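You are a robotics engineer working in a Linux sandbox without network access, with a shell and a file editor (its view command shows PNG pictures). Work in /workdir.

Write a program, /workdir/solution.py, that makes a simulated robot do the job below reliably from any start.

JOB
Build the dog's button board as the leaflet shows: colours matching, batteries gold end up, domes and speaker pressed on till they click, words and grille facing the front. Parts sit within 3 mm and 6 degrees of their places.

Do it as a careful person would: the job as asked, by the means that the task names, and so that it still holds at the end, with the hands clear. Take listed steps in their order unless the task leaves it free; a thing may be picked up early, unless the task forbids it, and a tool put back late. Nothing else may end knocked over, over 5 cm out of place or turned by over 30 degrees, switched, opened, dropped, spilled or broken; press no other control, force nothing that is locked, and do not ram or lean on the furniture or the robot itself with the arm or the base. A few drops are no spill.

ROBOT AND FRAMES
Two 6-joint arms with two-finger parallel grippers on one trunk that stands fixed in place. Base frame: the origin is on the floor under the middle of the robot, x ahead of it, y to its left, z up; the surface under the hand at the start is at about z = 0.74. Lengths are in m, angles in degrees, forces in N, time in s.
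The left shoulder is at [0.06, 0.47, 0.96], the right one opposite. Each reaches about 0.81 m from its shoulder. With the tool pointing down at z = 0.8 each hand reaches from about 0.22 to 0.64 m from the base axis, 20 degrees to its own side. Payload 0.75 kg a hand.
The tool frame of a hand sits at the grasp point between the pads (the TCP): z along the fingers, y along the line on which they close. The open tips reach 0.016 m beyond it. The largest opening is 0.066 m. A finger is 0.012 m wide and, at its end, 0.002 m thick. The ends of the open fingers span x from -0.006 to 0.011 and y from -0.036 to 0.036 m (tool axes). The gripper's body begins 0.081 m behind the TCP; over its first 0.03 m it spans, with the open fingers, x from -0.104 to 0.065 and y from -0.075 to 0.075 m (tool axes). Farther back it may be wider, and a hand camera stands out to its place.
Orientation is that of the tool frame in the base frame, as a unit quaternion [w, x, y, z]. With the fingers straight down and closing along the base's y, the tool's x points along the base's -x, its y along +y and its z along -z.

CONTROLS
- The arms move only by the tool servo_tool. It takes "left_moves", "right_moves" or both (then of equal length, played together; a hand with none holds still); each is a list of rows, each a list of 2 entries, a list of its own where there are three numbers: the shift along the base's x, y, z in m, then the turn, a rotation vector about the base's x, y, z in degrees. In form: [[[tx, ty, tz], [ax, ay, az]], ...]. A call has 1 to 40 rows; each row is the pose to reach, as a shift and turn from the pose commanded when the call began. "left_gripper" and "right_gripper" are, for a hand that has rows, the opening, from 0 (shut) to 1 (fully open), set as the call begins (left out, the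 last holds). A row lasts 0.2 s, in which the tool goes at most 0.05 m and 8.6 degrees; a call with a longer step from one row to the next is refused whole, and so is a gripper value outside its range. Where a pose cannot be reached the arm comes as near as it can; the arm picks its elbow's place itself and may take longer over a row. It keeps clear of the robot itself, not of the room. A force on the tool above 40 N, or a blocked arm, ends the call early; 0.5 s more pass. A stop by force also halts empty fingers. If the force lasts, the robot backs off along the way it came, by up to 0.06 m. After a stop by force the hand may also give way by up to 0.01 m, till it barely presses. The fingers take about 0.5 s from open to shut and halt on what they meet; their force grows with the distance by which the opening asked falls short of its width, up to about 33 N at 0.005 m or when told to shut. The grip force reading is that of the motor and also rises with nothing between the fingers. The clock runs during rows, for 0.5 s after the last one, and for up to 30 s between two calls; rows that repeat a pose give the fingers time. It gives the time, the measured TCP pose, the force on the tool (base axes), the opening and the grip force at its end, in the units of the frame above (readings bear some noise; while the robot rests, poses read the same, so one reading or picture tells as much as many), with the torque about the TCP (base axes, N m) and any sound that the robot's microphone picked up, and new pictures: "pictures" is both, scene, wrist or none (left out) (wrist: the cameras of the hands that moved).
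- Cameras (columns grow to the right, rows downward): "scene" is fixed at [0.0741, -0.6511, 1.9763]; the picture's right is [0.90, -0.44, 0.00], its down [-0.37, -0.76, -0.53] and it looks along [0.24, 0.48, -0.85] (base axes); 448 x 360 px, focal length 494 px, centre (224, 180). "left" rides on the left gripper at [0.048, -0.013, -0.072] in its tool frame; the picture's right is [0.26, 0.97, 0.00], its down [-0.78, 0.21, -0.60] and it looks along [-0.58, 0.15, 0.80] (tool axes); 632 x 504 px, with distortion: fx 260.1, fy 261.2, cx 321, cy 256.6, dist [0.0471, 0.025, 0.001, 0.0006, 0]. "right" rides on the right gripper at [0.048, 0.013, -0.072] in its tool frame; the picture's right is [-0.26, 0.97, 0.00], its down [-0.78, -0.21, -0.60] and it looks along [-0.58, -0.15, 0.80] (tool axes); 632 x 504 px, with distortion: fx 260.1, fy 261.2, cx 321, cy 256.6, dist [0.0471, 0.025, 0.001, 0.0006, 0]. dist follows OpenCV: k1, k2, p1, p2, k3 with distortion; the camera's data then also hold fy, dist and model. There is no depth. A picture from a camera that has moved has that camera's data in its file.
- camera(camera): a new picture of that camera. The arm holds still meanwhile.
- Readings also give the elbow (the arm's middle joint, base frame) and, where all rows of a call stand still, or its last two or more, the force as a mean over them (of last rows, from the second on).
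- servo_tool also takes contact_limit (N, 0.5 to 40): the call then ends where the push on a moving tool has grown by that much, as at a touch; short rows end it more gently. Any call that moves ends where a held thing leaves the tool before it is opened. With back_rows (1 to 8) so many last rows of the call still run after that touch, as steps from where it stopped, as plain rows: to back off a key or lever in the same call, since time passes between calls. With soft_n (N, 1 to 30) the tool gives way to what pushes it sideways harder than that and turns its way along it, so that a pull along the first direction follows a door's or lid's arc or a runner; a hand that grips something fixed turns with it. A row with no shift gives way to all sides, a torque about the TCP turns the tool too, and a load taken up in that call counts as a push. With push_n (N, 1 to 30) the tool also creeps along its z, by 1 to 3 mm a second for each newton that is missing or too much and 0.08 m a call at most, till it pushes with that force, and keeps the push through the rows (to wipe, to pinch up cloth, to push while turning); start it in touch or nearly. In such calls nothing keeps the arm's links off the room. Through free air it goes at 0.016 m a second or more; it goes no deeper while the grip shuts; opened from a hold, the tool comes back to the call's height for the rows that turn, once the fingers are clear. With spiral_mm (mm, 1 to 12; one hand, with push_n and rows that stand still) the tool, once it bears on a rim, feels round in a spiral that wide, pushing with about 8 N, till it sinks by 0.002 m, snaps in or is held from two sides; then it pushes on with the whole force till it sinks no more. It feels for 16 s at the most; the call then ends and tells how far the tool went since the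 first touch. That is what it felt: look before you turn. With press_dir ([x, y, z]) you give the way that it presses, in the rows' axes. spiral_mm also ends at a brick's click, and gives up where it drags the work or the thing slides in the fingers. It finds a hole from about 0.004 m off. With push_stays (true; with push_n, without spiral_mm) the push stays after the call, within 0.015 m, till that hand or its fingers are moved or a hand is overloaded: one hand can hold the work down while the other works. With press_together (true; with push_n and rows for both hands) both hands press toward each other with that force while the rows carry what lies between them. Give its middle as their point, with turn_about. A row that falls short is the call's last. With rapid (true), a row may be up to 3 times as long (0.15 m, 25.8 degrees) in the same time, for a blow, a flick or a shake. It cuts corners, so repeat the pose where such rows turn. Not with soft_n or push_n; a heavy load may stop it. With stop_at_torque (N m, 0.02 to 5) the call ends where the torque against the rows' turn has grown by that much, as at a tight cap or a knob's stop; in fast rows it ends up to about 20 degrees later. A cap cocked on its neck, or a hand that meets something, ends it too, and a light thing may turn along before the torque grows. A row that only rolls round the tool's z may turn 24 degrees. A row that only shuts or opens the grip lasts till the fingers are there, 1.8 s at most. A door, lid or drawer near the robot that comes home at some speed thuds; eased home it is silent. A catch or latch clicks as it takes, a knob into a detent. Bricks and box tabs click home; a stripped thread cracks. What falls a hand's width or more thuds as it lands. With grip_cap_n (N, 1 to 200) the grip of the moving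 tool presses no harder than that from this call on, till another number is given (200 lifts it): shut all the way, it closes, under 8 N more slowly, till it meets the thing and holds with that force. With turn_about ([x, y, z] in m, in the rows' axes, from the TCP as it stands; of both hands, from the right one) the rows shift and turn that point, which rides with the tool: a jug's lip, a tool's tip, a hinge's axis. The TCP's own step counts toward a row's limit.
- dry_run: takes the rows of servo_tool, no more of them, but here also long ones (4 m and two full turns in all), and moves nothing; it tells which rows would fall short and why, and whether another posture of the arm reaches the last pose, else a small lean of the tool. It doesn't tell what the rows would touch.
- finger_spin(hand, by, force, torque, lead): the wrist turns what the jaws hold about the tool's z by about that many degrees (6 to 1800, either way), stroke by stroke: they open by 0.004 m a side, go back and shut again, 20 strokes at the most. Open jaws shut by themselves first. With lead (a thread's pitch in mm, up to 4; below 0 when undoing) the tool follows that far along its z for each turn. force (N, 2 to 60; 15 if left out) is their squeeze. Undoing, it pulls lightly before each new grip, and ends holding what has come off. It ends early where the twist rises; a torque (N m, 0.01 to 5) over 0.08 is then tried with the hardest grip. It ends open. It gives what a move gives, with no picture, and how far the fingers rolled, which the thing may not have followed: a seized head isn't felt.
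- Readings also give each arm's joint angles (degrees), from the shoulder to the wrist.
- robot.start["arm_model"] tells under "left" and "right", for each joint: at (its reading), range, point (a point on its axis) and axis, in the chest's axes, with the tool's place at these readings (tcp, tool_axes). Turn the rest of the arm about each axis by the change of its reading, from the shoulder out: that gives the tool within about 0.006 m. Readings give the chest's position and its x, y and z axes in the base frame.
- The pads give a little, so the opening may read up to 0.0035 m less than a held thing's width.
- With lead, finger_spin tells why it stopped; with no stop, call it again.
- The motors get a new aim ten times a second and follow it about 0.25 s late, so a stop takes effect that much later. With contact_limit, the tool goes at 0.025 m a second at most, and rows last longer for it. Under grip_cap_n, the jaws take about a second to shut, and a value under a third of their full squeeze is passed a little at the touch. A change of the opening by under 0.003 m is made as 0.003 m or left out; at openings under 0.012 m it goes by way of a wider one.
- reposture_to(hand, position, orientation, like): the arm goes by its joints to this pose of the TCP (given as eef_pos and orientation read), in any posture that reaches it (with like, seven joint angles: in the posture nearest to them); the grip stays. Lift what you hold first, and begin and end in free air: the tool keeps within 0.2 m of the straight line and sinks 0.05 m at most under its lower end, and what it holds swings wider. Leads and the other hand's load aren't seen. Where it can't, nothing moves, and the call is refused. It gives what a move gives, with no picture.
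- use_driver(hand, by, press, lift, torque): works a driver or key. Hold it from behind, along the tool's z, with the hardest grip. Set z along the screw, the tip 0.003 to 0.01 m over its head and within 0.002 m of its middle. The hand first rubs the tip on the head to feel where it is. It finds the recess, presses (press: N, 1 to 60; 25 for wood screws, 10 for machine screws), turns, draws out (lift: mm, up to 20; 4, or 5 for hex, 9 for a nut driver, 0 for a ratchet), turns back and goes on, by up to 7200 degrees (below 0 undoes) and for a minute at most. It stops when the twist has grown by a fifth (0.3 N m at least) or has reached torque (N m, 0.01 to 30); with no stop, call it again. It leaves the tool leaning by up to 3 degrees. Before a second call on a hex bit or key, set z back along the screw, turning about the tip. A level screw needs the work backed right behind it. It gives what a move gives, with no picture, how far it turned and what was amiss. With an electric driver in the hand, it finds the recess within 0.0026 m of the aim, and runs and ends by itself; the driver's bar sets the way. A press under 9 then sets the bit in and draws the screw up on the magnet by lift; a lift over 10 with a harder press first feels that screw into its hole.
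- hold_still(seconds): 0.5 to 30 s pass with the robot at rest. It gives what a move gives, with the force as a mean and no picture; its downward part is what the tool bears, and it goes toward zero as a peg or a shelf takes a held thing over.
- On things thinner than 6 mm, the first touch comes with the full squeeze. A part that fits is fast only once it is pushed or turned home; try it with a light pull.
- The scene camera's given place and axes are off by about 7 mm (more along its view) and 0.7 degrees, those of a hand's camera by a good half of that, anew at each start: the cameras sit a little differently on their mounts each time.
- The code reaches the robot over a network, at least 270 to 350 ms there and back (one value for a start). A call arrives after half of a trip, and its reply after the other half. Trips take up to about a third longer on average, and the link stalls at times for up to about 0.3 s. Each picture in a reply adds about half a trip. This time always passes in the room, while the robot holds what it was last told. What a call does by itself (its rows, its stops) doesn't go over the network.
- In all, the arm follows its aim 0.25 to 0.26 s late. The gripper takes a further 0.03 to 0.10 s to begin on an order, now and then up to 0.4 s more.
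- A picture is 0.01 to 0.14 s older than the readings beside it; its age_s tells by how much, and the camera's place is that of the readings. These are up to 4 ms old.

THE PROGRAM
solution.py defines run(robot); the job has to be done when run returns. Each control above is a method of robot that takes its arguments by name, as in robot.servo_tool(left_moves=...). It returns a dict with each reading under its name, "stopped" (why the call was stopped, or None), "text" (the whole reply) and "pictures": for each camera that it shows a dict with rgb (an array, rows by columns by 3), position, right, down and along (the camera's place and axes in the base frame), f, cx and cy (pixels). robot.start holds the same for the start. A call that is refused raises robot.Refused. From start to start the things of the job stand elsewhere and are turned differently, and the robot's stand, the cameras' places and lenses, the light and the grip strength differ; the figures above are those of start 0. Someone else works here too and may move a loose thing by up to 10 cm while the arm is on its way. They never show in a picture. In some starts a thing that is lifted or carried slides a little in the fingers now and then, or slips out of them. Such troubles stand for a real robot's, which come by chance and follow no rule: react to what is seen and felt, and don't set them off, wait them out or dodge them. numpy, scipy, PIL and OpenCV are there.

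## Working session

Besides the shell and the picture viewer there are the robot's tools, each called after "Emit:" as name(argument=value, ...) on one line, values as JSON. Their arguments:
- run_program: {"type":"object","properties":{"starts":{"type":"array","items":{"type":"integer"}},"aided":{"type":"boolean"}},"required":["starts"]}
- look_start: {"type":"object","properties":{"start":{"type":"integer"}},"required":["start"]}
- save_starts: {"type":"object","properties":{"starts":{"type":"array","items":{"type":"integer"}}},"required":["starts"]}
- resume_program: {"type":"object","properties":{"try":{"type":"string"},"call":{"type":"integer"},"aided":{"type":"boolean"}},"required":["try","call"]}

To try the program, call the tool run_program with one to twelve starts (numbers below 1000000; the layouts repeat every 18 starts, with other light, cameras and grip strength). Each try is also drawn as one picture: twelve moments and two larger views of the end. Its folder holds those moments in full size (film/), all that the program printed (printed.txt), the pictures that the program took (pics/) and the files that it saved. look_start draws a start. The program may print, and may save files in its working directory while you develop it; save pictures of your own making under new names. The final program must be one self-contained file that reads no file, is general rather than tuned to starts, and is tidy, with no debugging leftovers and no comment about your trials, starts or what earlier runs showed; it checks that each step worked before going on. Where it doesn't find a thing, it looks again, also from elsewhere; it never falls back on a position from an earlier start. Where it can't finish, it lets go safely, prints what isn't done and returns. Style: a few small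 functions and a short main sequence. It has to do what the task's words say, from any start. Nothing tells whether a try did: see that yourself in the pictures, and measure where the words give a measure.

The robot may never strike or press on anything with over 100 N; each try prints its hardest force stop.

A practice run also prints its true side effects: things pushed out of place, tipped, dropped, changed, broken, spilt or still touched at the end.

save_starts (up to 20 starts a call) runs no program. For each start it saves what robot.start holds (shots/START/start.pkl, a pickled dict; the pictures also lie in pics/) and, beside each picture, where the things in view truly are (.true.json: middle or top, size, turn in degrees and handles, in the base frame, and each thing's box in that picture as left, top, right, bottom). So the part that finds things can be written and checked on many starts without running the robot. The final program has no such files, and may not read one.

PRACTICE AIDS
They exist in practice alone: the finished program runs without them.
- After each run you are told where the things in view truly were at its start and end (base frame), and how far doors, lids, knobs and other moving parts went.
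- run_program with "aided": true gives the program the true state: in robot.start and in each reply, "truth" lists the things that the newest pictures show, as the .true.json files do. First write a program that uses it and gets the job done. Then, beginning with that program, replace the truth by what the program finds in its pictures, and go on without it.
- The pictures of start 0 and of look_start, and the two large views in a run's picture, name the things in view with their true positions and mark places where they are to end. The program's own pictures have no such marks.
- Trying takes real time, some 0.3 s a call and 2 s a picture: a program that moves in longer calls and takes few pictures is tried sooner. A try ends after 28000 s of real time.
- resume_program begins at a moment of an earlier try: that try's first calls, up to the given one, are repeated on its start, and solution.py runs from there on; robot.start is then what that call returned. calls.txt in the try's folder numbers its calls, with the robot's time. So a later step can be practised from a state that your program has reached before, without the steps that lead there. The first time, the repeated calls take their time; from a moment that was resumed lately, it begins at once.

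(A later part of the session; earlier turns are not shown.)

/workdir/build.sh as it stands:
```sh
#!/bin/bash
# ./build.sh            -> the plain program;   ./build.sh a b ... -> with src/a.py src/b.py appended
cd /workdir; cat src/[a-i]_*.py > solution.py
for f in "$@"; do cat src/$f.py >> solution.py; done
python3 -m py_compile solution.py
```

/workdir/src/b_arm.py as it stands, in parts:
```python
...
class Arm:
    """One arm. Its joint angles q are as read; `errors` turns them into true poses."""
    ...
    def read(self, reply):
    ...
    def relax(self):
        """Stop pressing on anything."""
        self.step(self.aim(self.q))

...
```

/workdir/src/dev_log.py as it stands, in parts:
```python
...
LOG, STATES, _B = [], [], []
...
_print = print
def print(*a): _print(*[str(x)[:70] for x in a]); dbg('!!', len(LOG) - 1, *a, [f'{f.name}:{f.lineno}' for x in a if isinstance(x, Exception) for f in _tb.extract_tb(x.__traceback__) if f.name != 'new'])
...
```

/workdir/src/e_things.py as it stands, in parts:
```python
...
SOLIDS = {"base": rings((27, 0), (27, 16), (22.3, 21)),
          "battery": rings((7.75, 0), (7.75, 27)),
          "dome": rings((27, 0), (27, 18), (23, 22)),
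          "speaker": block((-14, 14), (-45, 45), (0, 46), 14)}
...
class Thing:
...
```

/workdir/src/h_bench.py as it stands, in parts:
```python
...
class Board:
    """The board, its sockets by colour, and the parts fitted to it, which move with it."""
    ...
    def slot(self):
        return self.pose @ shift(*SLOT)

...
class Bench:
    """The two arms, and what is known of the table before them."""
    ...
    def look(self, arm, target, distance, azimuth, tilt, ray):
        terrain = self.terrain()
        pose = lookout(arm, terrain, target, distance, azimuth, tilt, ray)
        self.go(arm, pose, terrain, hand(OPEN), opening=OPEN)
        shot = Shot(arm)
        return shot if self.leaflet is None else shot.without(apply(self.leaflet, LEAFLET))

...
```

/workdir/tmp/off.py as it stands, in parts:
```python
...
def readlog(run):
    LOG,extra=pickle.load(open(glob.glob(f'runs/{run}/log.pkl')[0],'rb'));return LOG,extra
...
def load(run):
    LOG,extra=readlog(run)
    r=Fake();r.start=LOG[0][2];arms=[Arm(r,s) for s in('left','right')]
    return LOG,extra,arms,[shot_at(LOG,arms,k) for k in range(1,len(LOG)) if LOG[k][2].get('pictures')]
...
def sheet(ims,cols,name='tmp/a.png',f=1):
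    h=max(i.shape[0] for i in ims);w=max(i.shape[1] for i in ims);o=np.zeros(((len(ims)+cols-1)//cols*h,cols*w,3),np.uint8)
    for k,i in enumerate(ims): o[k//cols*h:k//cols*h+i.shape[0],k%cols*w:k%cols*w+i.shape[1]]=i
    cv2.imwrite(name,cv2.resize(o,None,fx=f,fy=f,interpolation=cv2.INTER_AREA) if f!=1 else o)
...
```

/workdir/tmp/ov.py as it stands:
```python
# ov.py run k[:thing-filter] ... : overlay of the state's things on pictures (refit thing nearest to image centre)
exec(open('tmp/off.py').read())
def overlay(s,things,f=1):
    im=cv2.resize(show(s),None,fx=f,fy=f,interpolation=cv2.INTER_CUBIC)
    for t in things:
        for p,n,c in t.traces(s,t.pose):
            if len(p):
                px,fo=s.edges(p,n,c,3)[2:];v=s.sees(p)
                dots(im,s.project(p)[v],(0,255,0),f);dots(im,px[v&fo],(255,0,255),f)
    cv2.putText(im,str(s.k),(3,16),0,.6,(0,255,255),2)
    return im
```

```bash
cd /workdir && cat src/c_vision.py src/dev_log.py; cat tmp/ed.py tmp/sm.sh tmp/d.sh src/x7.py
```

```text
# ---------------------------------------------------------------- pictures

HUES = {"red": (357, 13), "orange": (23, 12), "yellow": (59, 21), "green": (135, 35),
        "blue": (214, 19), "purple": (269, 30), "gold": (37, 14)}       # middle, half width
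COLOURS = list(HUES)[:6]
VIVID, PALE = 0.3, 0.12     # the least saturation of a colour, and of one that glare washes out
WHITE = 1.35        # lighter than the table
NEAR = 110.0        # closer than this, a part's rounded edges are wider than a pixel
CELL = 2.0
GRID = np.stack(np.meshgrid(np.arange(100, 940, CELL), np.arange(-660, 760, CELL), indexing="ij"), -1)


def fingers(opening):
    """Points of the two fingers in the tool frame."""
    sections = [(16, -3, 8, 3), (8, -6, 11, 5), (0, -9, 13, 8), (-10, -13, 16, 13),
                (-20, -18, 19, 18), (-32, -24, 22, 24), (-45, -30, 25, 28), (-60, -30, 25, 42)]
    finger = np.vstack([block((back, front), (opening / 2, opening / 2 + thick), (z, z), 14)
                        for z, back, front, thick in sections])
    return finger, finger * [1, -1, 1]


def tint(rgb, colour):
    """How strongly pixels show a colour."""
    if colour == "white":
        return rgb.min(-1)
    hue, saturation, value = np.moveaxis(cv2.cvtColor(rgb, cv2.COLOR_RGB2HSV), -1, 0)
    middle, width = HUES[colour]
    return saturation * value * np.clip((width + 2 - abs(wrap(hue - middle))) / 4, 0, 1)


class Shot:
    """A picture from a hand camera, scaled so that the grey of the room reads 1."""

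    def __init__(self, arm):
        arm.rest(4, pictures="wrist")
        picture = arm.reply["pictures"][arm.side]
        read = shift(*1000 * np.array(picture["position"]))
        read[:3, :3] = np.array([picture["right"], picture["down"], picture["along"]]).T
        self.arm, self.q, self.mount = arm, arm.q, inv(arm.forward(arm.q)) @ read
        arm.mounts.append(gap(np.eye(4), self.mount))
        self.focal = np.array([picture["f"], picture["fy"]])
        self.centre = np.array([picture["cx"], picture["cy"]])
        self.distortion = np.array(picture["dist"], float)
        self.rgb = picture["rgb"].astype(np.float32)
        self.opening = arm.opening
        self.locate()
        pixels = self.rgb[self.clear > 0][::7]
        grey = pixels[np.ptp(pixels, axis=1) < 0.2 * pixels.max(1)]
        self.rgb /= np.median(grey, axis=0)

    def locate(self):
        """Set the camera's pose, and mark the pixels that are clear of the fingers."""
        self.pose, self.patches = self.placed(self.arm.errors), {}
        self.clear = np.zeros(self.rgb.shape[:2], np.uint8)
        self.clear[4:-4, 4:-4] = 1
        for finger in fingers(self.opening + 2):
            self.blank(self.clear, apply(self.arm.tool(self.q), finger))

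    def placed(self, errors):
        """The camera's true pose, given the arm's errors."""
        return self.arm.tool(self.q, errors) @ moved(self.mount, errors[6:12])

    def project(self, points, pose=None):
        pose = self.pose if pose is None else pose
        local = (points - pose[:3, 3]) @ pose[:3, :3]
        xy = local[..., :2] / np.maximum(local[..., 2:], 1.0)
        k1, k2, p1, p2, _ = self.distortion
        r2 = np.minimum((xy ** 2).sum(-1, keepdims=True), 4.0)
        near = np.clip(xy, -2, 2)
        return self.centre + self.focal * (
            xy * (1 + k1 * r2 + k2 * r2 ** 2) + 2 * near * (near @ [[p2], [p1]]) + r2 * [p2, p1])

    def rays(self, pixels):
        matrix = np.diag([*self.focal, 1.0])
        matrix[:2, 2] = self.centre
        xy = cv2.undistortPoints(np.reshape(pixels, (-1, 1, 2)).astype(float), matrix, self.distortion)
        return np.c_[xy[:, 0], np.ones(len(xy))] @ self.pose[:3, :3].T

    def ground(self, pixels, z):
        """Where the pixels' rays meet the level z."""
        rays, eye = self.rays(pixels), self.pose[:3, 3]
        return eye + rays * (z - eye[2]) / np.minimum(rays[:, 2:], -1e-3)

    def sample(self, pixels, image=None):
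        pixels = pixels.astype(np.float32)
        return cv2.remap(self.rgb if image is None else image, pixels[..., 0], pixels[..., 1],
                         cv2.INTER_LINEAR)

    def blank(self, mask, points):
        """Clear the silhouette of a convex body in a mask."""
        ahead = points[(points - self.pose[:3, 3]) @ self.pose[:3, 2] > 5]
        if len(ahead):
            cv2.fillConvexPoly(mask, cv2.convexHull(self.project(ahead).astype(np.int32)), 0)

    def without(self, points):
        """The same picture with a convex body left out."""
        shot = copy(self)
        shot.clear = self.clear.copy()
        self.blank(shot.clear, points)
        return shot

    def sees(self, points):
        return self.sample(self.project(points)[None], self.clear)[0] > 0

    def blobs(self, colour, z, strength=VIVID):
        """Middle, width and length, on the level z, of each patch of a colour or hole in it."""
        if (colour, strength) not in self.patches:
            mask = self.clear * (tint(self.rgb, colour) > strength * self.rgb.max(-1) + 0.06)
            self.patches[colour, strength] = cv2.findContours(mask, cv2.RETR_LIST, cv2.CHAIN_APPROX_SIMPLE)[0]
        for contour in self.patches[colour, strength]:
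            if cv2.contourArea(contour) > 20:
                middle, size, _ = cv2.minAreaRect(self.ground(contour, z)[:, :2].astype(np.float32))
                yield np.array([*middle, z]), min(size), max(size)

    def outline(self, points):
        """Points spaced round the silhouette of a convex body, and their outward normals."""
        pixels = self.project(points)
        hull = cv2.convexHull(pixels.astype(np.float32), returnPoints=False)[:, 0]
        hull = np.r_[hull, hull[0]]
        length = np.r_[0, np.cumsum(norm(np.diff(pixels[hull], axis=0), axis=1))]
        along = np.linspace(0, length[-1], 56, endpoint=False)
        here, ahead = (np.column_stack([np.interp(along + d, length, c) for c in points[hull].T])
                       for d in (0.1, 0.6))
        tangents = self.project(ahead) - self.project(here)
        return here, tangents[:, ::-1] * [1, -1] / (norm(tangents, axis=1, keepdims=True) + 1e-9)

    def edges(self, points, normals, colour, reach):
        """Look along the normals for where a colour ends, in longer steps at points close by.

        Returns the points, their normals in steps per pixel, the edges' pixels, and which were found.
        """
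        steps = np.arange(-reach - 2, reach + 2.1, 0.5)
        zoom = np.maximum(NEAR / norm(points - self.pose[:3, 3], axis=1, keepdims=True), 1)
        pixels, normals = self.project(points), normals * zoom
        lines = pixels[:, None] + steps[:, None] * normals[:, None]
        sideways = normals[:, None, ::-1] * [1, -1]

        def strip(middle):
            return tint(sum(self.sample(lines + (middle + k) * sideways) for k in (-1, 0, 1)) / 3, colour)

        level = np.max([strip(k) for k in (-4, -2, 0, 2, 4)], 0) if colour == "white" else strip(0)
        drop = level[:, 2:-6] - level[:, 6:-2]
        ends = level[:, 8:] < 0.5 * level[:, :-8]
        if colour == "white":       # its faces may be lighter or darker than what is next to them
            drop, ends = abs(drop), np.maximum(level[:, 8:], level[:, :-8]) > 0.7
        best = np.clip((drop * ends).argmax(1), 1, drop.shape[1] - 2)
        before, peak, after = (drop[np.arange(len(best)), best + k] for k in (-1, 0, 1))
        offset = steps[4 + best] + 0.25 * (after - before) / np.maximum(2 * peak - before - after, 1e-6)
        found = (peak > 0.05) & (peak >= before) & (peak >= after) & ends[np.arange(len(best)), best]
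        return points, normals / zoom ** 2, pixels + offset[:, None] * normals, found


def level_cells(z):
    return np.dstack([GRID, np.full(GRID.shape[:2], z)])


def average(shots, images, points):
    """For each point, the mean of the images at its pixels; NaN where no picture shows it."""
    count = points.size // 3
    rows, total = np.resize(points, (count // 1000 + 1, 1000, 3)), np.zeros((count, 2))
    for shot, image in zip(shots, images):
        image = np.dstack([image * shot.clear, shot.clear]).astype(np.float32)
        total += shot.sample(shot.project(rows), image).reshape(-1, 2)[:count]
    return (total[:, 0] / np.where(total[:, 1] > 0.5, total[:, 1], np.nan)).reshape(points.shape[:-1])




# ================= development wrapper (not part of the final program)
import pickle as _pickle, time as _time, traceback as _tb
_f = open('dbg.txt', 'w')
np.set_printoptions(precision=1, suppress=True, linewidth=220)
def dbg(*a): _f.write(' '.join(str(x) for x in a) + '\n'); _f.flush()
LOG, STATES, _B = [], [], []
class Spy:
    def __init__(s, robot): s.r = robot; s.start = robot.start; s.Refused = robot.Refused; LOG.append(('start', {}, robot.start))
    def __getattr__(s, n):
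        def f(**kw):
            o = getattr(s.r, n)(**kw); c = dict(o)
            c['pictures'] = {k: {**p, 'rgb': cv2.imencode('.png', p['rgb'], [cv2.IMWRITE_PNG_COMPRESSION, 1])[1]} for k, p in (o.get('pictures') or {}).items()}
            LOG.append((n, kw, c))
            if o.get('heard'): dbg('      heard', len(LOG) - 1, o['heard'])
            return o
        return f
def _state(b):
    return dict(k=len(LOG) - 1, arms=[{k: copy(v) for k, v in a.__dict__.items() if k not in ('robot', 'reply')} for a in b.arms], busy=[a.side for a in b.busy],
                things=[dict(t.__dict__) for t in b.things], board=b.board.pose, sockets=b.board.sockets, leaflet=b.leaflet, clicked=set(b.board.clicked))
def _truth(thing):
    for n, kw, o in LOG[::-1]:
        if o.get('pictures'):
            T = [t for t in o.get('truth') or [] if thing.kind in t['name'] and (thing.kind in ('battery', 'speaker') or thing.colour in t['name'])]
            B = [t for t in o.get('truth') or [] if t['name'] == 'button board']
            if not T: return ''
            t = min(T, key=lambda t: norm(np.array(t['centre']) * 1000 - thing.middle)); y = lambda t: [v for k, v in t.items() if 'yaw' in k or 'turn' in k]
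            return f"true {np.array(t['centre']) * 1000} {y(t)} board {np.array(B[0]['centre']) * 1000 if B else ''} {y(B[0]) if B else ''}"
def _wrap(owner, name, after=None, before=None):
    old = owner[name] if isinstance(owner, dict) else getattr(owner, name)
    def new(*a, **k):
        s = before(*a, **k) if before else None
        r = old(*a, **k)
        if after: after(s, r, *a, **k)
        return r
    owner.__setitem__(name, new) if isinstance(owner, dict) else setattr(owner, name, new)
_G, _V = globals(), [False]
def _desc(a, T):
    az = bearing(T[:3, 1]) - 90; tilt = np.degrees(np.arctan2(T[:2, 2] @ [np.cos(np.radians(az)), np.sin(np.radians(az))], -T[2, 2]))
    return f'({T[0,3]:.0f},{T[1,3]:.0f}) az{wrap(az):.0f} t{tilt:.0f} J3 {a.joints(T)[2]:.0f}'
def _adv(b, t, m):
    STATES.append(_state(b)); _V[0] = True
    dbg('##', len(LOG) - 1, t, b.board.fault(t), m.arm.side, _desc(m.arm, t.pose @ m.grip), '->', _desc(m.arm, m.target @ m.grip), 'FINAL' if m.final else 'stage', round(m.cost, 1), 'lean', np.degrees(np.arccos(min(m.target[2, 2], 1))).round(), 'cpu', round(_time.process_time()))
_wrap(_G, 'advance', lambda s, r, b, t, m: dbg('   => fitted', t.fitted, b.board.fault(t)), _adv)
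_wrap(_G, 'fit', lambda s, r, t, shots, *a: _V[0] and dbg('    fit', len(LOG) - 1, 'board' if isinstance(t, Board) else t, np.round(r * 100), gap(s, t.pose)), lambda t, *a: t.pose)
_wrap(_G, 'read_word', lambda s, r, t, shots: _V[0] and dbg('    word', r, gap(s, t.pose)[5].round(1)), lambda t, *a: t.pose)
_wrap(_G, 'read_grille', lambda s, r, t, shots: dbg('    grille', len(LOG) - 1, r, t.pose[:3, 0], t.pose[:3, 2]))
_wrap(_G, 'measure', lambda s, r, b, t, shots: dbg('    measure', len(LOG) - 1, t, r, gap(b.seat(t), t.pose), b.fault(t), _truth(t)))
_wrap(_G, 'put', lambda s, r, b, t, m, *k: dbg('    PUT' if r else '    RIM', len(LOG) - 1, t, k, turn(Z, -m.arm.heading(m.tool[:3, 3]))[:3, :3] @ gap(m.tool, m.arm.tool())[:3], gap(m.tool, m.arm.tool())[3:]))
_wrap(_G, 'carry', lambda s, r, b, t, m: r or dbg('    RECARRY', len(LOG) - 1))
_wrap(_G, 'plan', lambda s, r, b, t, holding=None: holding and dbg('    REPLAN', len(LOG) - 1, r.final, r.cost))
_wrap(_G, 'review', None, lambda b, k: dbg('  review', len(LOG) - 1, k))
_wrap(Board, 'follow', lambda s, r, b, shots: r or dbg('    BOARDLOST', len(LOG) - 1))
_C = []
def _descend(s, r, a, goal, depth=0):
    R = turn(Z, -a.heading(goal[:3, 3]))[:3, :3]
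    def e(t): h = (t - goal)[2, 3]; return np.r_[(R @ (t - a.over(goal, h))[:3, 3])[:2], h]
    dbg('    descend', len(LOG) - 1, r, 'J3', a.q[2].round(), *[e(t) for t in _C[s:]], 'rot', gap(goal, a.tool())[3:], 'Fz', a.force[2], 'open', round(a.opening, 1))
_wrap(Arm, 'step', lambda s, r, a, q: _C.append(a.tool()))
_wrap(Arm, 'descend', _descend, lambda *a: len(_C))
def _push(s, r, a, n=None, **k):
    s, first = s; h = a.heading(s[:3, 3]); R = turn(Z, -h)[:3, :3]; o = LOG[-2][2]
    dbg('    push' if n else '    FEEL', len(LOG) - 2, n or k, 'went', R @ gap(s, a.tool())[:3], gap(s, a.tool())[3:], 'Fz', [e[2][a.side + '_force'][2] for e in LOG[first:]], 'F', R @ o[a.side + '_force'], (o['stopped'] or '')[:80])
_wrap(Arm, 'slide', lambda s, r, a, x, y: dbg('    slide', len(LOG) - 1, np.r_[x, y], gap(s, a.tool()), a.force), lambda a, *x: a.tool())
_wrap(_G, 'draw_near', lambda s, r, b: dbg('## drawn', len(LOG) - 1, s[:3, 3], gap(s, b.board.pose)), lambda b: b.board.pose)
_wrap(Arm, 'push', _push, lambda a, *x, **k: (a.tool(), len(LOG)))
_wrap(Arm, 'feel', _push, lambda a, *x, **k: (a.tool(), len(LOG)))
def _upd(b, shots): _V[0] = False
_wrap(Bench, 'update', lambda s, r, b, shots: dbg('  update', len(LOG) - 1, len(shots), [sum(t.kind == k for t in b.things) for k in SOLIDS], [(str(t), t.middle, t.pose[2, 2].round(2)) for t in b.things if not t.fitted and (t.perched or not t.upright)], 'cpu', round(_time.process_time())), _upd)
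_wrap(Bench, '__init__', lambda s, r, b, robot: _B.append(b))
_print = print
def print(*a): _print(*[str(x)[:70] for x in a]); dbg('!!', len(LOG) - 1, *a, [f'{f.name}:{f.lineno}' for x in a if isinstance(x, Exception) for f in _tb.extract_tb(x.__traceback__) if f.name != 'new'])
_run = run
def run(robot):
    try: _run(Spy(robot))
    except Exception: _print('CRASH', _tb.format_exc()[-900:]); dbg('!! CRASH', _tb.format_exc())
    finally:
        b = _B[0]; STATES.append(_state(b))
        _pickle.dump((LOG, dict(states=STATES, heights=b.heights, bare=getattr(b, 'bare', None))), open('log.pkl', 'wb'))
        _print('fitted', [sum(t.kind == k and t.fitted for t in b.things) for k in SOLIDS], 'calls', len(LOG))
def sub(path, old, new):
    s=open(path).read(); assert s.count(old)==1,(path,old[:50],s.count(old)); open(path,'w').write(s.replace(old,new))
def between(path, a, b, new):
    s=open(path).read(); i=s.index(a); j=s.index(b,i) if b else len(s); open(path,'w').write(s[:i]+new+s[j:])
A,B,C,D,E,F,G,H,I=['src/%s.py'%n for n in 'a_geom b_arm c_vision d_board e_things f_plan g_moves h_bench i_job'.split()];DEV='src/dev_log.py'
#!/bin/bash
# summary of odd events in runs
for d in "$@"; do echo "== $d"; grep -h "RIM\|!!\|RECARRY\|REPLAN\|BOARDLOST\|^## .*\(high\|askew\)\|  update\|measure.*\(False\|out\)\|FEEL\|drawn" runs/$d/dbg.txt | sed 's/np.float64//g; s/array//g' | cut -c1-${W:-190}; done
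#!/bin/bash
# d.sh run from to : the debug lines between two calls
awk -v a=$2 -v b=$3 '{for(i=1;i<=3;i++) if($i ~ /^[0-9]+$/){k=$i;break}} k>=a && k<=b' runs/$1/dbg.txt | sed 's/descend \([0-9]*\) \(\w*\) J3 \([0-9.]*\).*\(\[[^]]*\]\) rot/descend \1 \2 J3 \3 \4 rot/; s/np.float64//g; s/array//g; s/  */ /g' | cut -c1-${W:-170}
def _run(robot):
    b=Bench(robot);b.survey();board=b.board
    sh=min((a.shoulder for a in b.arms),key=lambda p:norm(p-board.slot[:3,3]))
    col=min(board.sockets,key=lambda c:norm(apply(board.pose,board.sockets[c])[0]-sh))
    keep=[t for t in b.loose('base') if t.colour!=col]
    old=Bench.loose;Bench.loose=lambda s,k:[t for t in old(s,k) if t not in keep]
    complete(b,'base');draw_near(b)
    errs=[(0,0),(1.5,1.5),(-1.5,-1.5),(1.5,-1.5),(-1.5,1.5),(0,2.2),(0,-2.2),(2.2,0),(-2.2,0),(0,0)]
    cf=corner_first;fault=Board.fault;n=[0]
    def f(s,t):
        r=fault(s,t)
        return 'out' if t.kind=='speaker' and r=='high' and n[0]<len(errs) else r
    tr=transfer
    def t2(b,t,m):
        if m.final: m.target=shift(*errs[min(n[0],9)])@m.target;dbg('ERR',errs[min(n[0],9)]);n[0]+=1
        tr(b,t,m);_print(errs[min(n[0],10)-1],m.final,fault(board,t),gap(board.slot,t.pose))
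    globals()['transfer']=t2;Board.fault=f
    for _ in range(2):
        with suppress(Trouble): fit_all(b,'speaker')
```

```bash
cd /workdir && W=260 tmp/d.sh 029_start34 800 920; cat tmp/lp.py; ls runs/029_start34 runs/029_start34/film
```

```text
 descend 806 True J3 55.0 [-0.6 -0.5 0.7] rot [-0. 0.1 -0.1] Fz 1.3 open 65.5
 fit 809 purple dome [98.] [-0. 0.1 0.1 -0.1 -0.5 -0. ]
 word True 0.0
 fit 811 purple dome [87.] [-0.2 0. -0.2 -1.1 0.7 -0. ]
 word True -1.5
 fit 811 board [84.] [ 0.6 0.4 0.1 0. 0. -0. ]
 descend 823 True J3 71.0 [ 1.2 0.5 -4.2] rot [ 0.4 -0.3 0.1] Fz 9.5 open 52.6
 heard 825 snap
 push 825 [9, 14, 19, 23, 27] went [-1.9 -0.2 -1. ] [-0.2 -0. 0.5] Fz [14.7, 17.7, 9.5] F [ 6.8 -0.1 17.7] 
 PUT 826 purple dome (0,) [-0.7 0.2 -0.3] [ 0.2 -0.3 0.6]
 fit 833 board [ 95. 100.] [-0.6 -0.5 0.2 0. 0. -0.1]
 fit 833 purple dome [91. 97.] [-0.1 0.5 0.3 -0.8 0.2 -0. ]
 word True 1.5
 measure 833 purple dome True [-0.1 0.5 0.3 -0.8 0.2 1.5] None 
 => fitted True None
 review 833 dome
 fit 839 board [92. 97.] [ 0.3 0.5 -0. 0. 0. 0.1]
 fit 839 green dome [100.] [ 0.2 -0.1 0.5 -0.8 0.3 0. ]
 word True -1.5
 measure 839 green dome True [ 0.2 -0.1 0.5 -0.8 0.2 -1.5] None true [454. 132. 778.] [-92.0] board [513. 53. 749.] [-91.0]
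 fit 839 board [95. 95.] [ 0.1 -0. -0.1 0. 0. -0.1]
 fit 839 yellow dome [100. 100.] [-0.1 -0.7 1.2 -0.7 -0.5 -0. ]
 word True 0.0
 measure 839 yellow dome True [-0.1 -0.7 1.2 -0.7 -0.5 -0. ] None true [530. 53. 778.] [-91.0] board [513. 53. 749.] [-91.0]
 fit 839 board [92. 99.] [ 0. -0. 0. 0. 0. 0.]
 fit 839 blue dome [95. 95.] [-0.2 -0.4 -0.3 -0.3 0.2 0. ]
 word False 0.0
 measure 839 blue dome True [-0.2 -0.4 -0.3 -0.3 0.2 0. ] None true [529. -25. 778.] [-91.0] board [513. 53. 749.] [-91.0]
 fit 839 board [91. 97.] [ 0.1 -0.2 0. 0. 0. -0.2]
 fit 839 red dome [100. 100.] [-0.6 0.6 -0.2 -0.4 -0.8 -0. ]
 word True 0.0
 measure 839 red dome True [-0.6 0.6 -0.2 -0.4 -0.8 -0. ] None true [531. 132. 778.] [-90.0] board [513. 53. 749.] [-91.0]
 fit 839 board [93. 98.] [-0.1 0.2 -0.1 0. 0. 0.1]
 fit 839 orange dome [100. 100.] [-0.4 -0.8 1. -0.9 1. 0. ]
 word True 0.0
 measure 839 orange dome True [-0.4 -0.8 1. -0.9 1. 0. ] None 
 fit 839 board [95. 97.] [-0.2 -0.3 0.4 0. 0. 0.1]
 fit 839 purple dome [100. 100.] [ 0.1 0.3 -0.3 -0.3 -0.1 -0. ]
 word True 1.5
 measure 839 purple dome True [ 0.1 0.3 -0.3 -0.3 -0.1 1.5] None 
 fit 841 white speaker [73.] [ 1.2 -0.8 0. 0. 0. -0.1]
 grille 841 False [-1. 0.2 0. ] [0. 0. 1.]
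 fit 843 white speaker [69.] [0.2 1. 0. 0. 0. 0.2]
 grille 843 True [ 1. -0.2 0. ] [0. 0. 1.]
## 843 white speaker out left (359,-138) az79 t-40 J3 43 -> (584,99) az90 t-37 J3 55 FINAL 5.5 lean 9.0 cpu 113
 fit 846 white speaker [70.] [-0.5 -0.5 0. 0. 0. -0.9]
 descend 854 True J3 42.0 [-0.2 0.3 -0.8] rot [-0.1 -0.6 -0.2] Fz 1.4 open 41.7
 fit 857 white speaker [98.] [-0.6 -0.8 -0.5 0. -0.3 -0.6]
 fit 859 white speaker [95.] [ 0.4 0.4 -0.2 0.1 -0.1 0.1]
 fit 859 board [88.] [-0.5 -0.7 -0.5 0. 0. -0.3]
 descend 867 True J3 56.0 [ 0.2 -0.1 -2.3] rot [-0.4 0. 0.2] Fz 0.8 open 27.3
 slide 868 [-0. -4.5] [ 0.3 -3.1 -0.4 0. -0.6 0.1] [-1.1 3.7 5.1]
 slide 869 [-4.5 0. ] [-2. -0.2 -0.6 -0.2 0.7 0.1] [ 3.7 -0.3 3. ]
 push 871 [6, 9] went [-3.5 -0. -2.9] [ 0.2 0.7 -0. ] Fz [11.2, 12.0, 4.1] F [ 9.5 0.4 12. ] 
 PUT 872 white speaker (0,) [-2.8 -3.8 0.8] [-0.4 0.8 0.4]
 fit 879 board [66. 95.] [0.4 0.9 0.5 0. 0. 0.1]
 fit 879 white speaker [18. 84.] [ 0.1 0.1 -1.6 0.4 0.2 -1.1]
 measure 879 white speaker True [ 0.1 0.1 -1.6 0.4 0.2 -1.1] high 
 => fitted False high
## 879 white speaker high left (589,95) az-91 t40 J3 39 -> (584,95) az-90 t37 J3 54 FINAL 6.5 lean 9.0 cpu 114
 descend 889 True J3 53.0 [-1. -0.3 -5.5] rot [-0. 0.3 0.3] Fz 1.7 open 0.0
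 push 895 [8, 14, 20, 25, 30, 34] went [-13.1 -7.2 -19.2] [1.7 2.9 0. ] Fz [6.8, 13.1, 19.2, 23.7, 27.2, 30.2, 9.0] F [10.2 -2. 30.2] 
 fit 901 board [92.] [0.2 0.3 0.1 0. 0. 0.1]
 fit 901 white speaker [39. 0.] [ 0.2 0.9 -0.9 -2. 0.4 3.5]
 measure 901 white speaker False [-0. -0.3 -1.6 0.4 0.2 -1.2] high 
 fit 909 board [90. 85. 84. 75.] [ 0.3 0.5 0.3 0. 0. -0. ]
 fit 909 white speaker [0. 0. 0. 0.] [0.1 0.7 2.6 1.4 1.9 1.1]
 measure 909 white speaker False [-0.4 -0.8 -1.6 0.4 0.2 -1.2] high 
!! 909 the white speaker is not in its seat ['fit_all:1625', 'advance:1571', 'press:1534', 'verify:1471', 'examine:1463']
 update 920 4 [6, 6, 6, 1] [] cpu 118
# lp.py run scale cols [crop x0,y0,x1,y1] idx...
import pickle,glob,sys,cv2,numpy as np
LOG,_=pickle.load(open(glob.glob(f'runs/{sys.argv[1]}/log.pkl')[0],'rb'))
f=float(sys.argv[2]);cols=int(sys.argv[3]);a=sys.argv[4:];box=(0,0,632,504)
if ',' in a[0]: box=list(map(int,a.pop(0).split(',')))
ims=[]
for k in map(int,a):
    for p in LOG[k][2]['pictures'].values():
        rgb=p['rgb'] if p['rgb'].ndim==3 else cv2.imdecode(p['rgb'],1)
        im=cv2.resize(rgb[box[1]:box[3],box[0]:box[2],::-1],None,fx=f,fy=f,interpolation=cv2.INTER_CUBIC if f>1 else cv2.INTER_AREA);cv2.putText(im,str(k),(3,16),0,.6,(0,255,255),2);ims.append(im)
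h,w=ims[0].shape[:2];o=np.zeros(((len(ims)+cols-1)//cols*h,cols*w,3),np.uint8)
for k,i in enumerate(ims): o[k//cols*h:k//cols*h+h,k%cols*w:k%cols*w+w]=i
cv2.imwrite('tmp/a.png',o)
runs/029_start34:
calls.txt
dbg.txt
film
film.png
log.pkl
pics
printed.txt
solution.py

runs/029_start34/film:
00_0s.png
01_48s.png
02_98s.png
03_145s.png
04_257s.png
05_398s.png
06_614s.png
07_797s.png
08_983s.png
09_1151s.png
10_1418s.png
11_1683s.png
```

```bash
cd /workdir && cat tmp/off.py tmp/rp.py; ls runs | tail -40 | tr '\n' ' '; df -h . | tail -1
```

```text
import sys,pickle,glob,time
exec(''.join(open(f).read() for f in sorted(glob.glob('src/[a-i]_*.py'))))
np.set_printoptions(precision=1,suppress=True,linewidth=200)
class Fake: pass
Arm.rest=lambda *a,**k:None
def readlog(run):
    LOG,extra=pickle.load(open(glob.glob(f'runs/{run}/log.pkl')[0],'rb'));return LOG,extra
def shot_at(LOG,arms,k):
    n,kw,o=LOG[k];o=dict(o);o['pictures']={c:{**p,'rgb':p['rgb'] if p['rgb'].ndim==3 else cv2.imdecode(p['rgb'],1)} for c,p in o['pictures'].items()}
    a=[a for a in arms if a.side+'_moves' in kw][0];a.read(o);s=Shot(a);s.k=k;s.truth=o.get('truth');s.opening=a.opening;return s
def load(run):
    LOG,extra=readlog(run)
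    r=Fake();r.start=LOG[0][2];arms=[Arm(r,s) for s in('left','right')]
    return LOG,extra,arms,[shot_at(LOG,arms,k) for k in range(1,len(LOG)) if LOG[k][2].get('pictures')]
def bench_at(run,k):
    LOG,extra=readlog(run);st=[s for s in extra['states'] if s['k']<=k][-1]
    b=Bench.__new__(Bench);b.arms=[Arm.__new__(Arm) for a in st['arms']]
    for a,d in zip(b.arms,st['arms']): a.__dict__=d;a.failed=[]
    b.things=[Thing(**{k:v for k,v in t.items() if k!='clicked'}) for t in st['things']];b.board=Board(st['board'],st['sockets']);b.leaflet=st['leaflet'];b.heights=extra['heights'];b.bare=extra['bare']
    b.board.parts=sorted([t for t in b.things if t.fitted],key=lambda t:list(SOLIDS).index(t.kind));b.busy=set();b.stops=[];b.board.clicked=st.get('clicked',set())
    return LOG,b
def commands(LOG,arms):
    cmd={'left':None,'right':None}
    for k,(n,kw,o) in enumerate(LOG[1:],1):
        if n=='reposture_to':
            P=shift(*1000*np.array(kw['position']));P[:3,:3]=Rotation.from_quat(np.roll(kw['orientation'],-1)).as_matrix();cmd[kw['hand']]=P
        for a in arms:
            if a.side+'_moves' in kw or kw.get('hand')==a.side:
                if n=='servo_tool':
                    if o['stopped'] or 'push_n' in kw: cmd[a.side]=None
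                    if cmd[a.side] is not None:
                        r=kw[a.side+'_moves'][-1];cmd[a.side]=moved(cmd[a.side],np.r_[np.array(r[0])*1000,r[1]])
                q0=a.q;a.read(o);yield k,n,kw,o,a,cmd[a.side],q0
def show(s,scale=110): return np.clip(s.rgb*scale,0,255).astype(np.uint8)[:,:,::-1].copy()
def dots(im,px,col,f=1):
    for u in np.reshape(px,(-1,2)): cv2.circle(im,tuple(((u+.5)*f*16-8).astype(int)),12,col,-1,cv2.LINE_AA,4)
def sheet(ims,cols,name='tmp/a.png',f=1):
    h=max(i.shape[0] for i in ims);w=max(i.shape[1] for i in ims);o=np.zeros(((len(ims)+cols-1)//cols*h,cols*w,3),np.uint8)
    for k,i in enumerate(ims): o[k//cols*h:k//cols*h+i.shape[0],k%cols*w:k%cols*w+i.shape[1]]=i
    cv2.imwrite(name,cv2.resize(o,None,fx=f,fy=f,interpolation=cv2.INTER_AREA) if f!=1 else o)
def cached(n):
    A,S,board,sockets,T=pickle.load(open(f'tmp/S{n}.pkl','rb'))
    arms=[Arm.__new__(Arm) for a in A];shots=[Shot.__new__(Shot) for s in S]
    for a,d in zip(arms,A): a.__dict__=d
    for s,d in zip(shots,S): s.__dict__=d;s.arm=arms[s.arm];s.patches={};s.rgb=s.rgb.astype(np.float32)
    return arms,shots,board,sockets,T
def crop(s,P,r,f=3,scale=110):
    u=s.project(np.array(P,float));M=np.array([[f,0,f*(r-u[0])],[0,f,f*(r-u[1])]],float)
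    return cv2.warpAffine(show(s,scale),M,(int(2*r*f),int(2*r*f)),flags=cv2.INTER_CUBIC),(lambda px:(px-u+r)*f)
def dot(im,px,col):
    for u in np.reshape(px,(-1,2)): cv2.circle(im,tuple((u*16).astype(int)),14,col,-1,cv2.LINE_AA,4)
# replay a logged run against the current source
_rest=None
src=open('tmp/ov.py').read().replace("exec(open('tmp/off.py').read())",open('tmp/off.py').read().replace("Arm.rest=lambda *a,**k:None",""))
exec(src)
class Replay:
    class Refused(Exception): pass
    def __init__(s,run): s.LOG,s.extra=readlog(run);s.start=s.LOG[0][2];s.k=0
    def __getattr__(s,n):
        def f(**kw):
            s.k+=1;m,kw0,o=s.LOG[s.k];assert m==n and ('pictures' in kw)==('pictures' in kw0),(s.k,m,n)
            o=dict(o);o['pictures']={c:{**p,'rgb':cv2.imdecode(p['rgb'],1)} for c,p in o['pictures'].items()};return o
        return f
020_start0 020_start2 021_start0 021_start2 022_start12 022_start4 023_start4 024_start4 025_start13 025_start15 025_start16 025_start4 026_start15 026_start16 026_start3 026_start5 027_start11 027_start14 027_start17 027_start6 027_start8 027_start9 028_start18 028_start19 028_start20 028_start21 028_start22 028_start23 028_start25 028_start28 028_start30 028_start31 028_start33 028_start34 029_start20 029_start25 029_start33 029_start34 029_start43 029_start52 /dev/vda        252G   12G   70G  14% /
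```

```bash
cd /workdir && python3 - <<'E'
import pickle,numpy as np
LOG,_=pickle.load(open('runs/029_start34/log.pkl','rb'))
for k in range(857,882):
    n,kw,o=LOG[k]
    T=[t for t in o.get('truth') or [] if 'speaker' in t['name']]
    print(k,n,{a:(b if not isinstance(b,list) else len(b)) for a,b in kw.items() if a not in('orientation','like','position')},np.round(np.array(o['left_eef_pos'])*1000,1),o['left_force'],o['left_opening'],o.get('heard'),list(o['pictures']),T[0] if T and o['pictures'] else '')
E
python3 tmp/lp.py 029_start34 0.75 3 857 859 877 879 901 903
```

```text
857 servo_tool {'pictures': 'wrist', 'left_moves': 4} [ 351.6 -143.7  791.2] [8.6, -11.7, -3.7] 0.0273 None ['left'] 
858 servo_tool {'left_moves': 12} [586.7  89.7 831.4] [2.1, -1.3, 1.7] 0.0273 None [] 
859 servo_tool {'pictures': 'wrist', 'left_moves': 4} [586.4  89.9 830.4] [-8.4, 4.5, -0.1] 0.0273 None ['left'] 
860 reposture_to {'hand': 'left'} [585.8  89.4 822.4] [1.5, -0.9, 1.4] 0.0273 None [] 
861 reposture_to {'hand': 'left'} [584.6  88.7 816.9] [3.0, -0.9, 1.3] 0.0273 None [] 
862 reposture_to {'hand': 'left'} [584.8  87.6 815.9] [1.4, -0.6, 2.1] 0.0273 None [] 
863 reposture_to {'hand': 'left'} [584.6  87.5 812. ] [0.0, 0.3, 2.2] 0.0273 None [] 
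864 reposture_to {'hand': 'left'} [583.8  87.9 808.2] [2.5, -1.5, 1.2] 0.0273 None [] 
865 reposture_to {'hand': 'left'} [582.6  88.5 804.1] [1.9, -0.2, 2.2] 0.0273 None [] 
866 reposture_to {'hand': 'left'} [582.7  88.3 800.6] [1.9, 0.0, 1.7] 0.0273 None [] 
867 reposture_to {'hand': 'left'} [582.3  88.5 796.1] [0.9, -0.5, 0.8] 0.0273 None [] 
868 reposture_to {'hand': 'left'} [582.5  85.3 795.8] [-1.1, 3.7, 5.1] 0.0273 None [] 
869 reposture_to {'hand': 'left'} [580.5  85.2 795.1] [3.7, -0.3, 3.0] 0.0273 None [] 
870 servo_tool {'left_moves': 3} [578.4  86.7 791.7] [6.7, -3.5, 11.2] 0.0273 None [] 
871 servo_tool {'left_moves': 3} [578.4  86.8 791.7] [7.9, -5.2, 12.0] 0.0273 None [] 
872 reposture_to {'hand': 'left'} [577.7  87.3 792.1] [-5.6, 2.4, 4.1] 0.0273 None [] 
873 reposture_to {'hand': 'left'} [577.6  87.4 792.1] [2.2, -2.2, 4.4] 0.0273 None [] 
874 servo_tool {'left_gripper': np.float64(0.6363636363636364), 'left_moves': 3} [576.2  88.4 789.8] [0.0, -0.9, 0.5] 0.0421 None [] 
875 servo_tool {'left_moves': 5} [574.2  89.8 828.6] [0.4, -0.7, -4.4] 0.0421 None [] 
876 servo_tool {'left_gripper': 1.0, 'left_moves': 2} [574.5  89.6 829.5] [-1.3, 0.7, -2.0] 0.0659 None [] 
877 servo_tool {'pictures': 'wrist', 'left_moves': 4} [574.6  89.5 830.1] [-0.1, 0.4, -1.9] 0.0659 None ['left'] 
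878 servo_tool {'left_gripper': 1.0, 'left_moves': 18} [451.7  60.8 939.8] [3.2, -3.4, -2.0] 0.0659 None [] 
879 servo_tool {'pictures': 'wrist', 'left_moves': 4} [451.9  60.5 940.9] [1.0, -0.4, -1.8] 0.0659 None ['left'] 
880 servo_tool {'left_gripper': 0.0, 'left_moves': 7} [583.9  47.  848.8] [-5.4, 4.1, 1.9] 0.0 None [] 
881 reposture_to {'hand': 'left'} [584.2  47.1 840.8] [0.8, -0.7, 1.8] 0.0 None [] 
```

View /workdir/tmp/a.png

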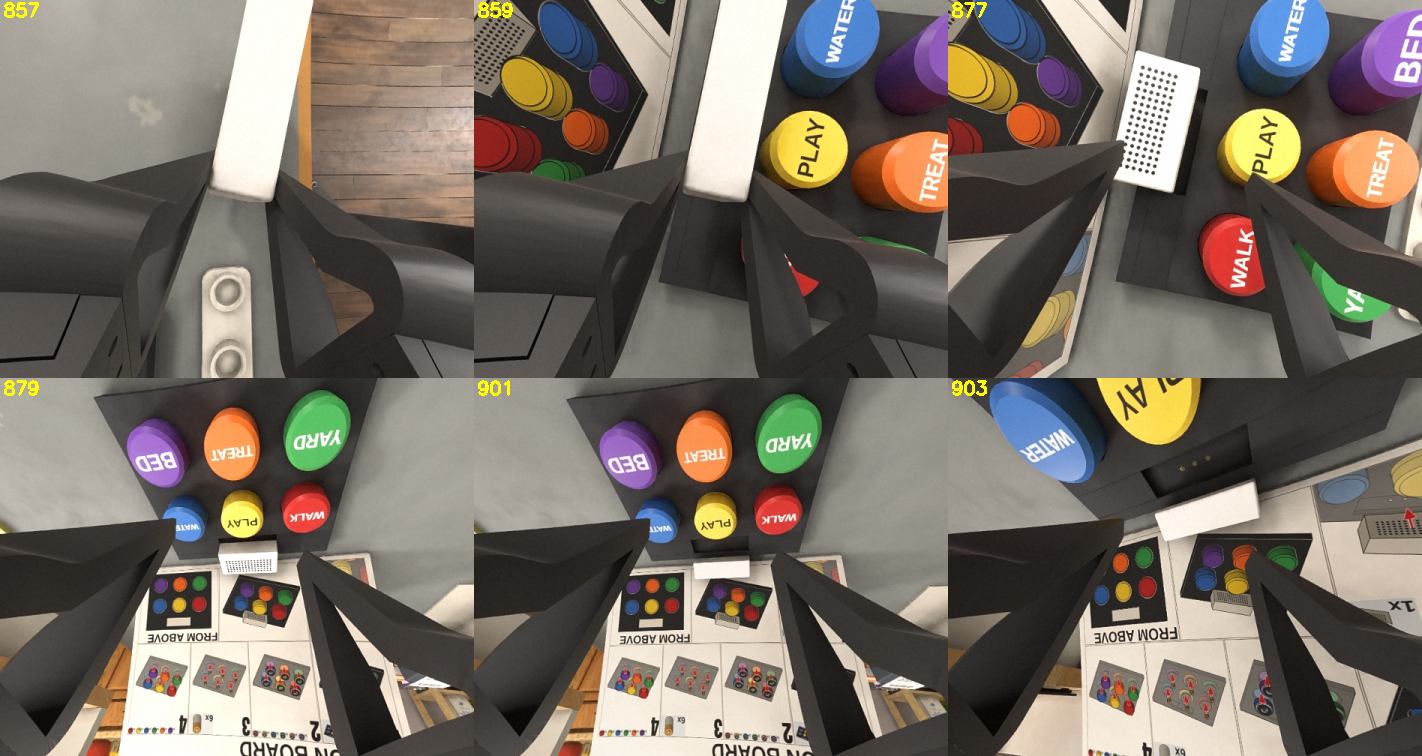

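```bash
cd /workdir && sed -n '868,878p' runs/029_start34/calls.txt | cut -c1-200; cp -r src tmp/src_ctx9; cat > src/x8.py <<'E'
def _run(robot):
    _,extra=_pickle.load(open('/workdir/runs/029_start34/log.pkl','rb'));st=[s for s in extra['states'] if s['k']<=873][-1]
    b=Bench.__new__(Bench);b.arms=[Arm(robot,s) for s in('left','right')];_B.append(b)
    for a,d in zip(b.arms,st['arms']): a.errors=d['errors'];a.mounts=d['mounts']
    b.things=[Thing(**t) for t in st['things']];b.board=Board(st['board'],st['sockets']);b.leaflet=st['leaflet'];b.heights=extra['heights'];b.bare=extra['bare']
    b.board.parts=sorted([t for t in b.things if t.fitted],key=lambda t:list(SOLIDS).index(t.kind));b.busy=set();b.stops=[]
    L,R=b.arms;R.relax()
    target=b.board.slot[:3,3]+[0,-20,20]
    b.look(R,target,170,75,45,25)
    def still(**k):
        o=robot.servo_tool(left_moves=[[[0,0,0],[0,0,0]]]*3,**k);_print(np.array(o['left_eef_pos'])*1000,o['left_force'],o['left_opening'],o.get('heard'))
        robot.camera(camera='right');robot.camera(camera='left')
    still();still(left_gripper=42/66)
    o=robot.servo_tool(left_moves=[[[0,0,.01*k],[0,0,0]] for k in (1,2,3,4)]);robot.camera(camera='right');robot.camera(camera='left')
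E
./build.sh dev_log x8
```

```text
868 1380.1 s reposture_to
869 1381.2 s reposture_to
870 1382.6 s servo_tool
871 1384.0 s servo_tool
872 1385.1 s reposture_to
873 1386.1 s reposture_to
874 1387.5 s servo_tool
875 1389.5 s servo_tool
876 1390.7 s servo_tool
877 1392.3 s servo_tool
878 1397.0 s servo_tool
```

Emit:
resume_program(try="029_start34", call=873, aided=true)

```text
start 34: the program ran to its end; ended at 1401 s after 12 calls; force stops 0; side effects: wj speaker is still touched; picture: runs/030_start34/film.png
truly, at the start (base frame, m): button board middle [0.52, 0.047, 0.749], turned -92.0 degrees; red button base middle [0.598, 0.227, 0.75], turned -90.0 degrees; short battery middle [0.39, 0.259, 0.753], turned -21.0 degrees; yellow button base middle [0.463, 0.306, 0.75], turned 21.0 degrees; short battery middle [0.356, 0.322, 0.753], turned -174.0 degrees; blue button base middle [0.607, 0.336, 0.75], turned -34.0 degrees; short battery middle [0.327, 0.114, 0.753], turned 142.0 degrees; green button base middle [0.513, 0.227, 0.75], turned -90.0 degrees; short battery middle [0.335, -0.105, 0.753], turned -45.0 degrees; orange button base middle [0.403, 0.422, 0.75], turned -68.0 degrees; short battery middle [0.41, 0.201, 0.753], turned -9.0 degrees; purple button base middle [0.758, 0.353, 0.75], turned 80.0 degrees; short battery middle [0.364, -0.291, 0.753], turned 33.0 degrees; red dome middle [0.432, -0.246, 0.751], turned -68.0 degrees; yellow dome middle [0.611, -0.258, 0.751], turned -113.0 degrees; blue dome middle [0.427, -0.134, 0.751], turned -102.0 degrees
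truly, at the end (base frame, m): button board middle [0.513, 0.053, 0.749], turned -91.0 degrees; red button base middle [0.531, 0.132, 0.761], turned -102.0 degrees; yellow button base middle [0.53, 0.053, 0.761], turned 2.0 degrees; blue button base middle [0.529, -0.025, 0.761], turned -94.0 degrees; green button base middle [0.453, 0.132, 0.761], turned -102.0 degrees; orange button base middle [0.452, 0.054, 0.761], turned 172.0 degrees; purple button base middle [0.451, -0.024, 0.761], turned 72.0 degrees; red dome middle [0.531, 0.132, 0.778], turned -90.0 degrees; yellow dome middle [0.53, 0.053, 0.778], turned -91.0 degrees; blue dome middle [0.529, -0.025, 0.778], turned -91.0 degrees; green dome middle [0.453, 0.132, 0.778], turned -92.0 degrees; orange dome middle [0.452, 0.054, 0.778], turned -91.0 degrees; purple dome middle [0.451, -0.024, 0.778], turned -89.0 degrees; little speaker middle [0.584, 0.052, 0.781], turned -84.0 degrees; button board leaflet middle [0.742, 0.04, 0.873], turned -90.0 degrees; battery stand middle [0.36, 0.04, 0.745], turned -90.0 degrees
[577.6  87.9 791.9] [1.3, -2.0, 5.5] 0.0273 None
[574.8  89.4 787.3] [3.4, -1.0, 2.1] 0.0421 None
fitted [6, 6, 6, 0] calls 13
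```

```bash
cd /workdir && ls runs/030_start34 runs/030_start34/pics && python3 - <<'E'
import pickle,numpy as np,cv2
LOG,_=pickle.load(open('runs/030_start34/log.pkl','rb'))
ks=[k for k,(n,kw,o) in enumerate(LOG) if k and o.get('pictures')]
print([(k,LOG[k][0],list(LOG[k][2]['pictures'])) for k in ks])
E
```

```text
runs/030_start34:
calls.txt
dbg.txt
film
film.png
log.pkl
pics
printed.txt
solution.py

runs/030_start34/pics:
938_right.json
938_right.png
940_right.json
940_right.png
941_left.json
941_left.png
943_right.json
943_right.png
944_left.json
944_left.png
946_right.json
946_right.png
947_left.json
947_left.png
[(3, 'servo_tool', ['right']), (5, 'camera', ['right']), (6, 'camera', ['left']), (8, 'camera', ['right']), (9, 'camera', ['left']), (11, 'camera', ['right']), (12, 'camera', ['left'])]
```

```bash
cd /workdir && python3 tmp/lp.py 030_start34 0.75 3 5 8 11 6 9 12
```

```text
(no output)
```

View /workdir/tmp/a.png

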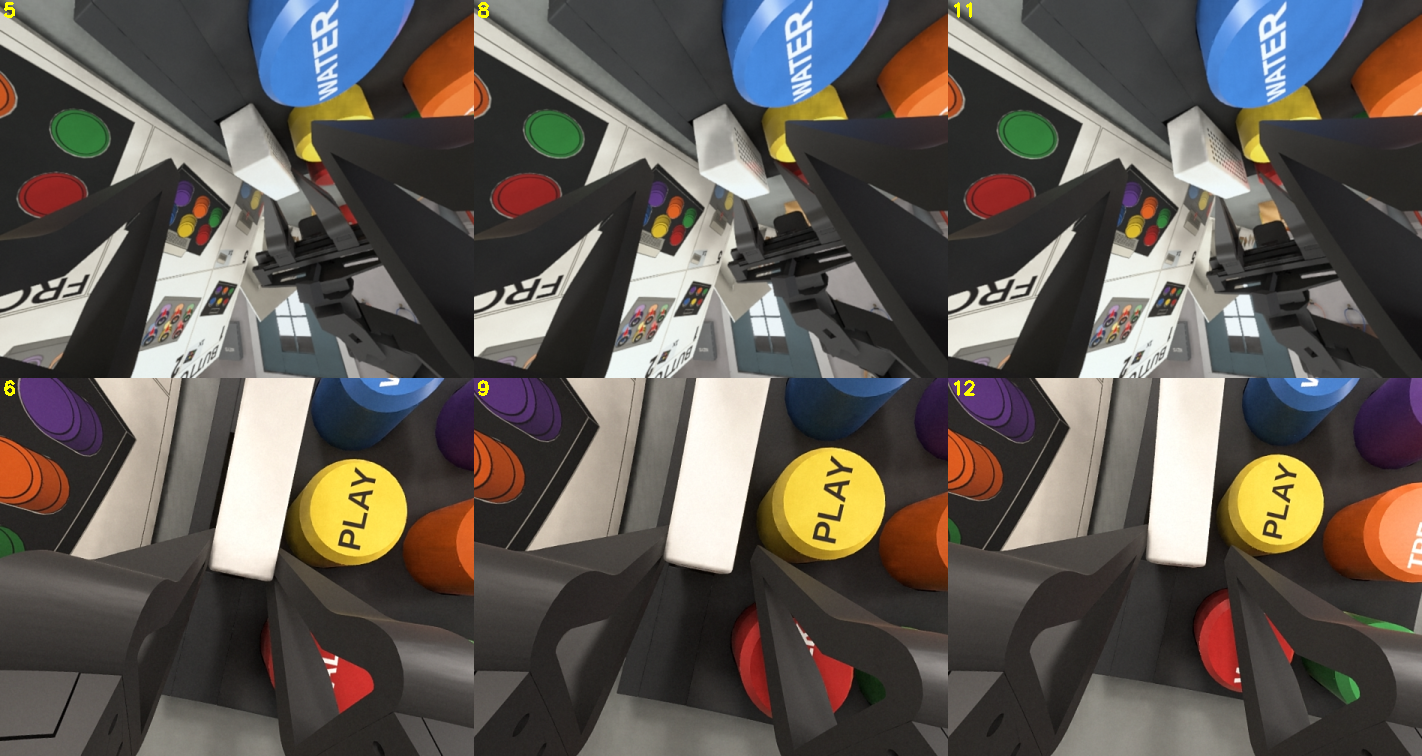

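```bash
cd /workdir && cat > tmp/z1.py <<'E'
exec(open('tmp/off.py').read())
LOG,_=readlog('030_start34')
ims=[]
for k in (5,8,11):
    p=LOG[k][2]['pictures']['right'];rgb=cv2.imdecode(p['rgb'],1).astype(float)
    im=(255*(rgb/255)**0.55).astype(np.uint8)[110:280,260:420,::-1]
    ims.append(cv2.resize(im,None,fx=3,fy=3,interpolation=cv2.INTER_CUBIC)[::-1,::-1].copy())
sheet(ims,3)
L,_=readlog('029_start34')
for k in (856,857,858,859,867,868,869,870,871,872,873):
    o=L[k][2];print(k,o['left_joint angles'],o['left_moment'],o['left_gripper_force'])
E
python3 tmp/z1.py
```

```text
856 [57.7, 64.2, 0.0, 42.5, 33.5, 48.0, 116.9] [-0.12, -0.07, 0.1] 31.2
857 [57.7, 64.1, 0.0, 43.1, 33.6, 47.6, 116.6] [0.18, 0.08, -0.1] 30.9
858 [28.2, 54.6, 0.0, 53.4, 34.0, 51.0, 97.2] [0.1, 0.11, -0.09] 31.0
859 [28.1, 54.6, 0.0, 53.5, 34.0, 51.0, 97.3] [-0.06, -0.09, 0.1] 30.7
867 [28.2, 57.1, 0.0, 56.0, 37.9, 46.8, 92.4] [0.15, 0.1, -0.13] 30.7
868 [28.6, 57.1, 0.0, 56.1, 37.7, 46.0, 92.4] [-0.31, 0.34, -0.27] 30.9
869 [28.6, 57.1, 0.0, 56.1, 38.1, 46.4, 92.8] [-0.07, -0.17, 0.12] 30.6
870 [28.5, 57.1, 0.0, 56.7, 38.1, 46.4, 92.7] [-0.22, 0.34, -0.16] 31.1
871 [28.5, 57.1, 0.0, 56.8, 38.0, 46.4, 92.7] [-0.2, 0.11, 0.05] 30.3
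872 [28.5, 57.0, 0.0, 56.8, 38.1, 46.6, 92.8] [-0.22, -0.19, 0.2] 31.2
873 [28.5, 57.0, 0.0, 56.8, 38.0, 46.7, 92.8] [-0.05, -0.11, 0.1] 30.8
```

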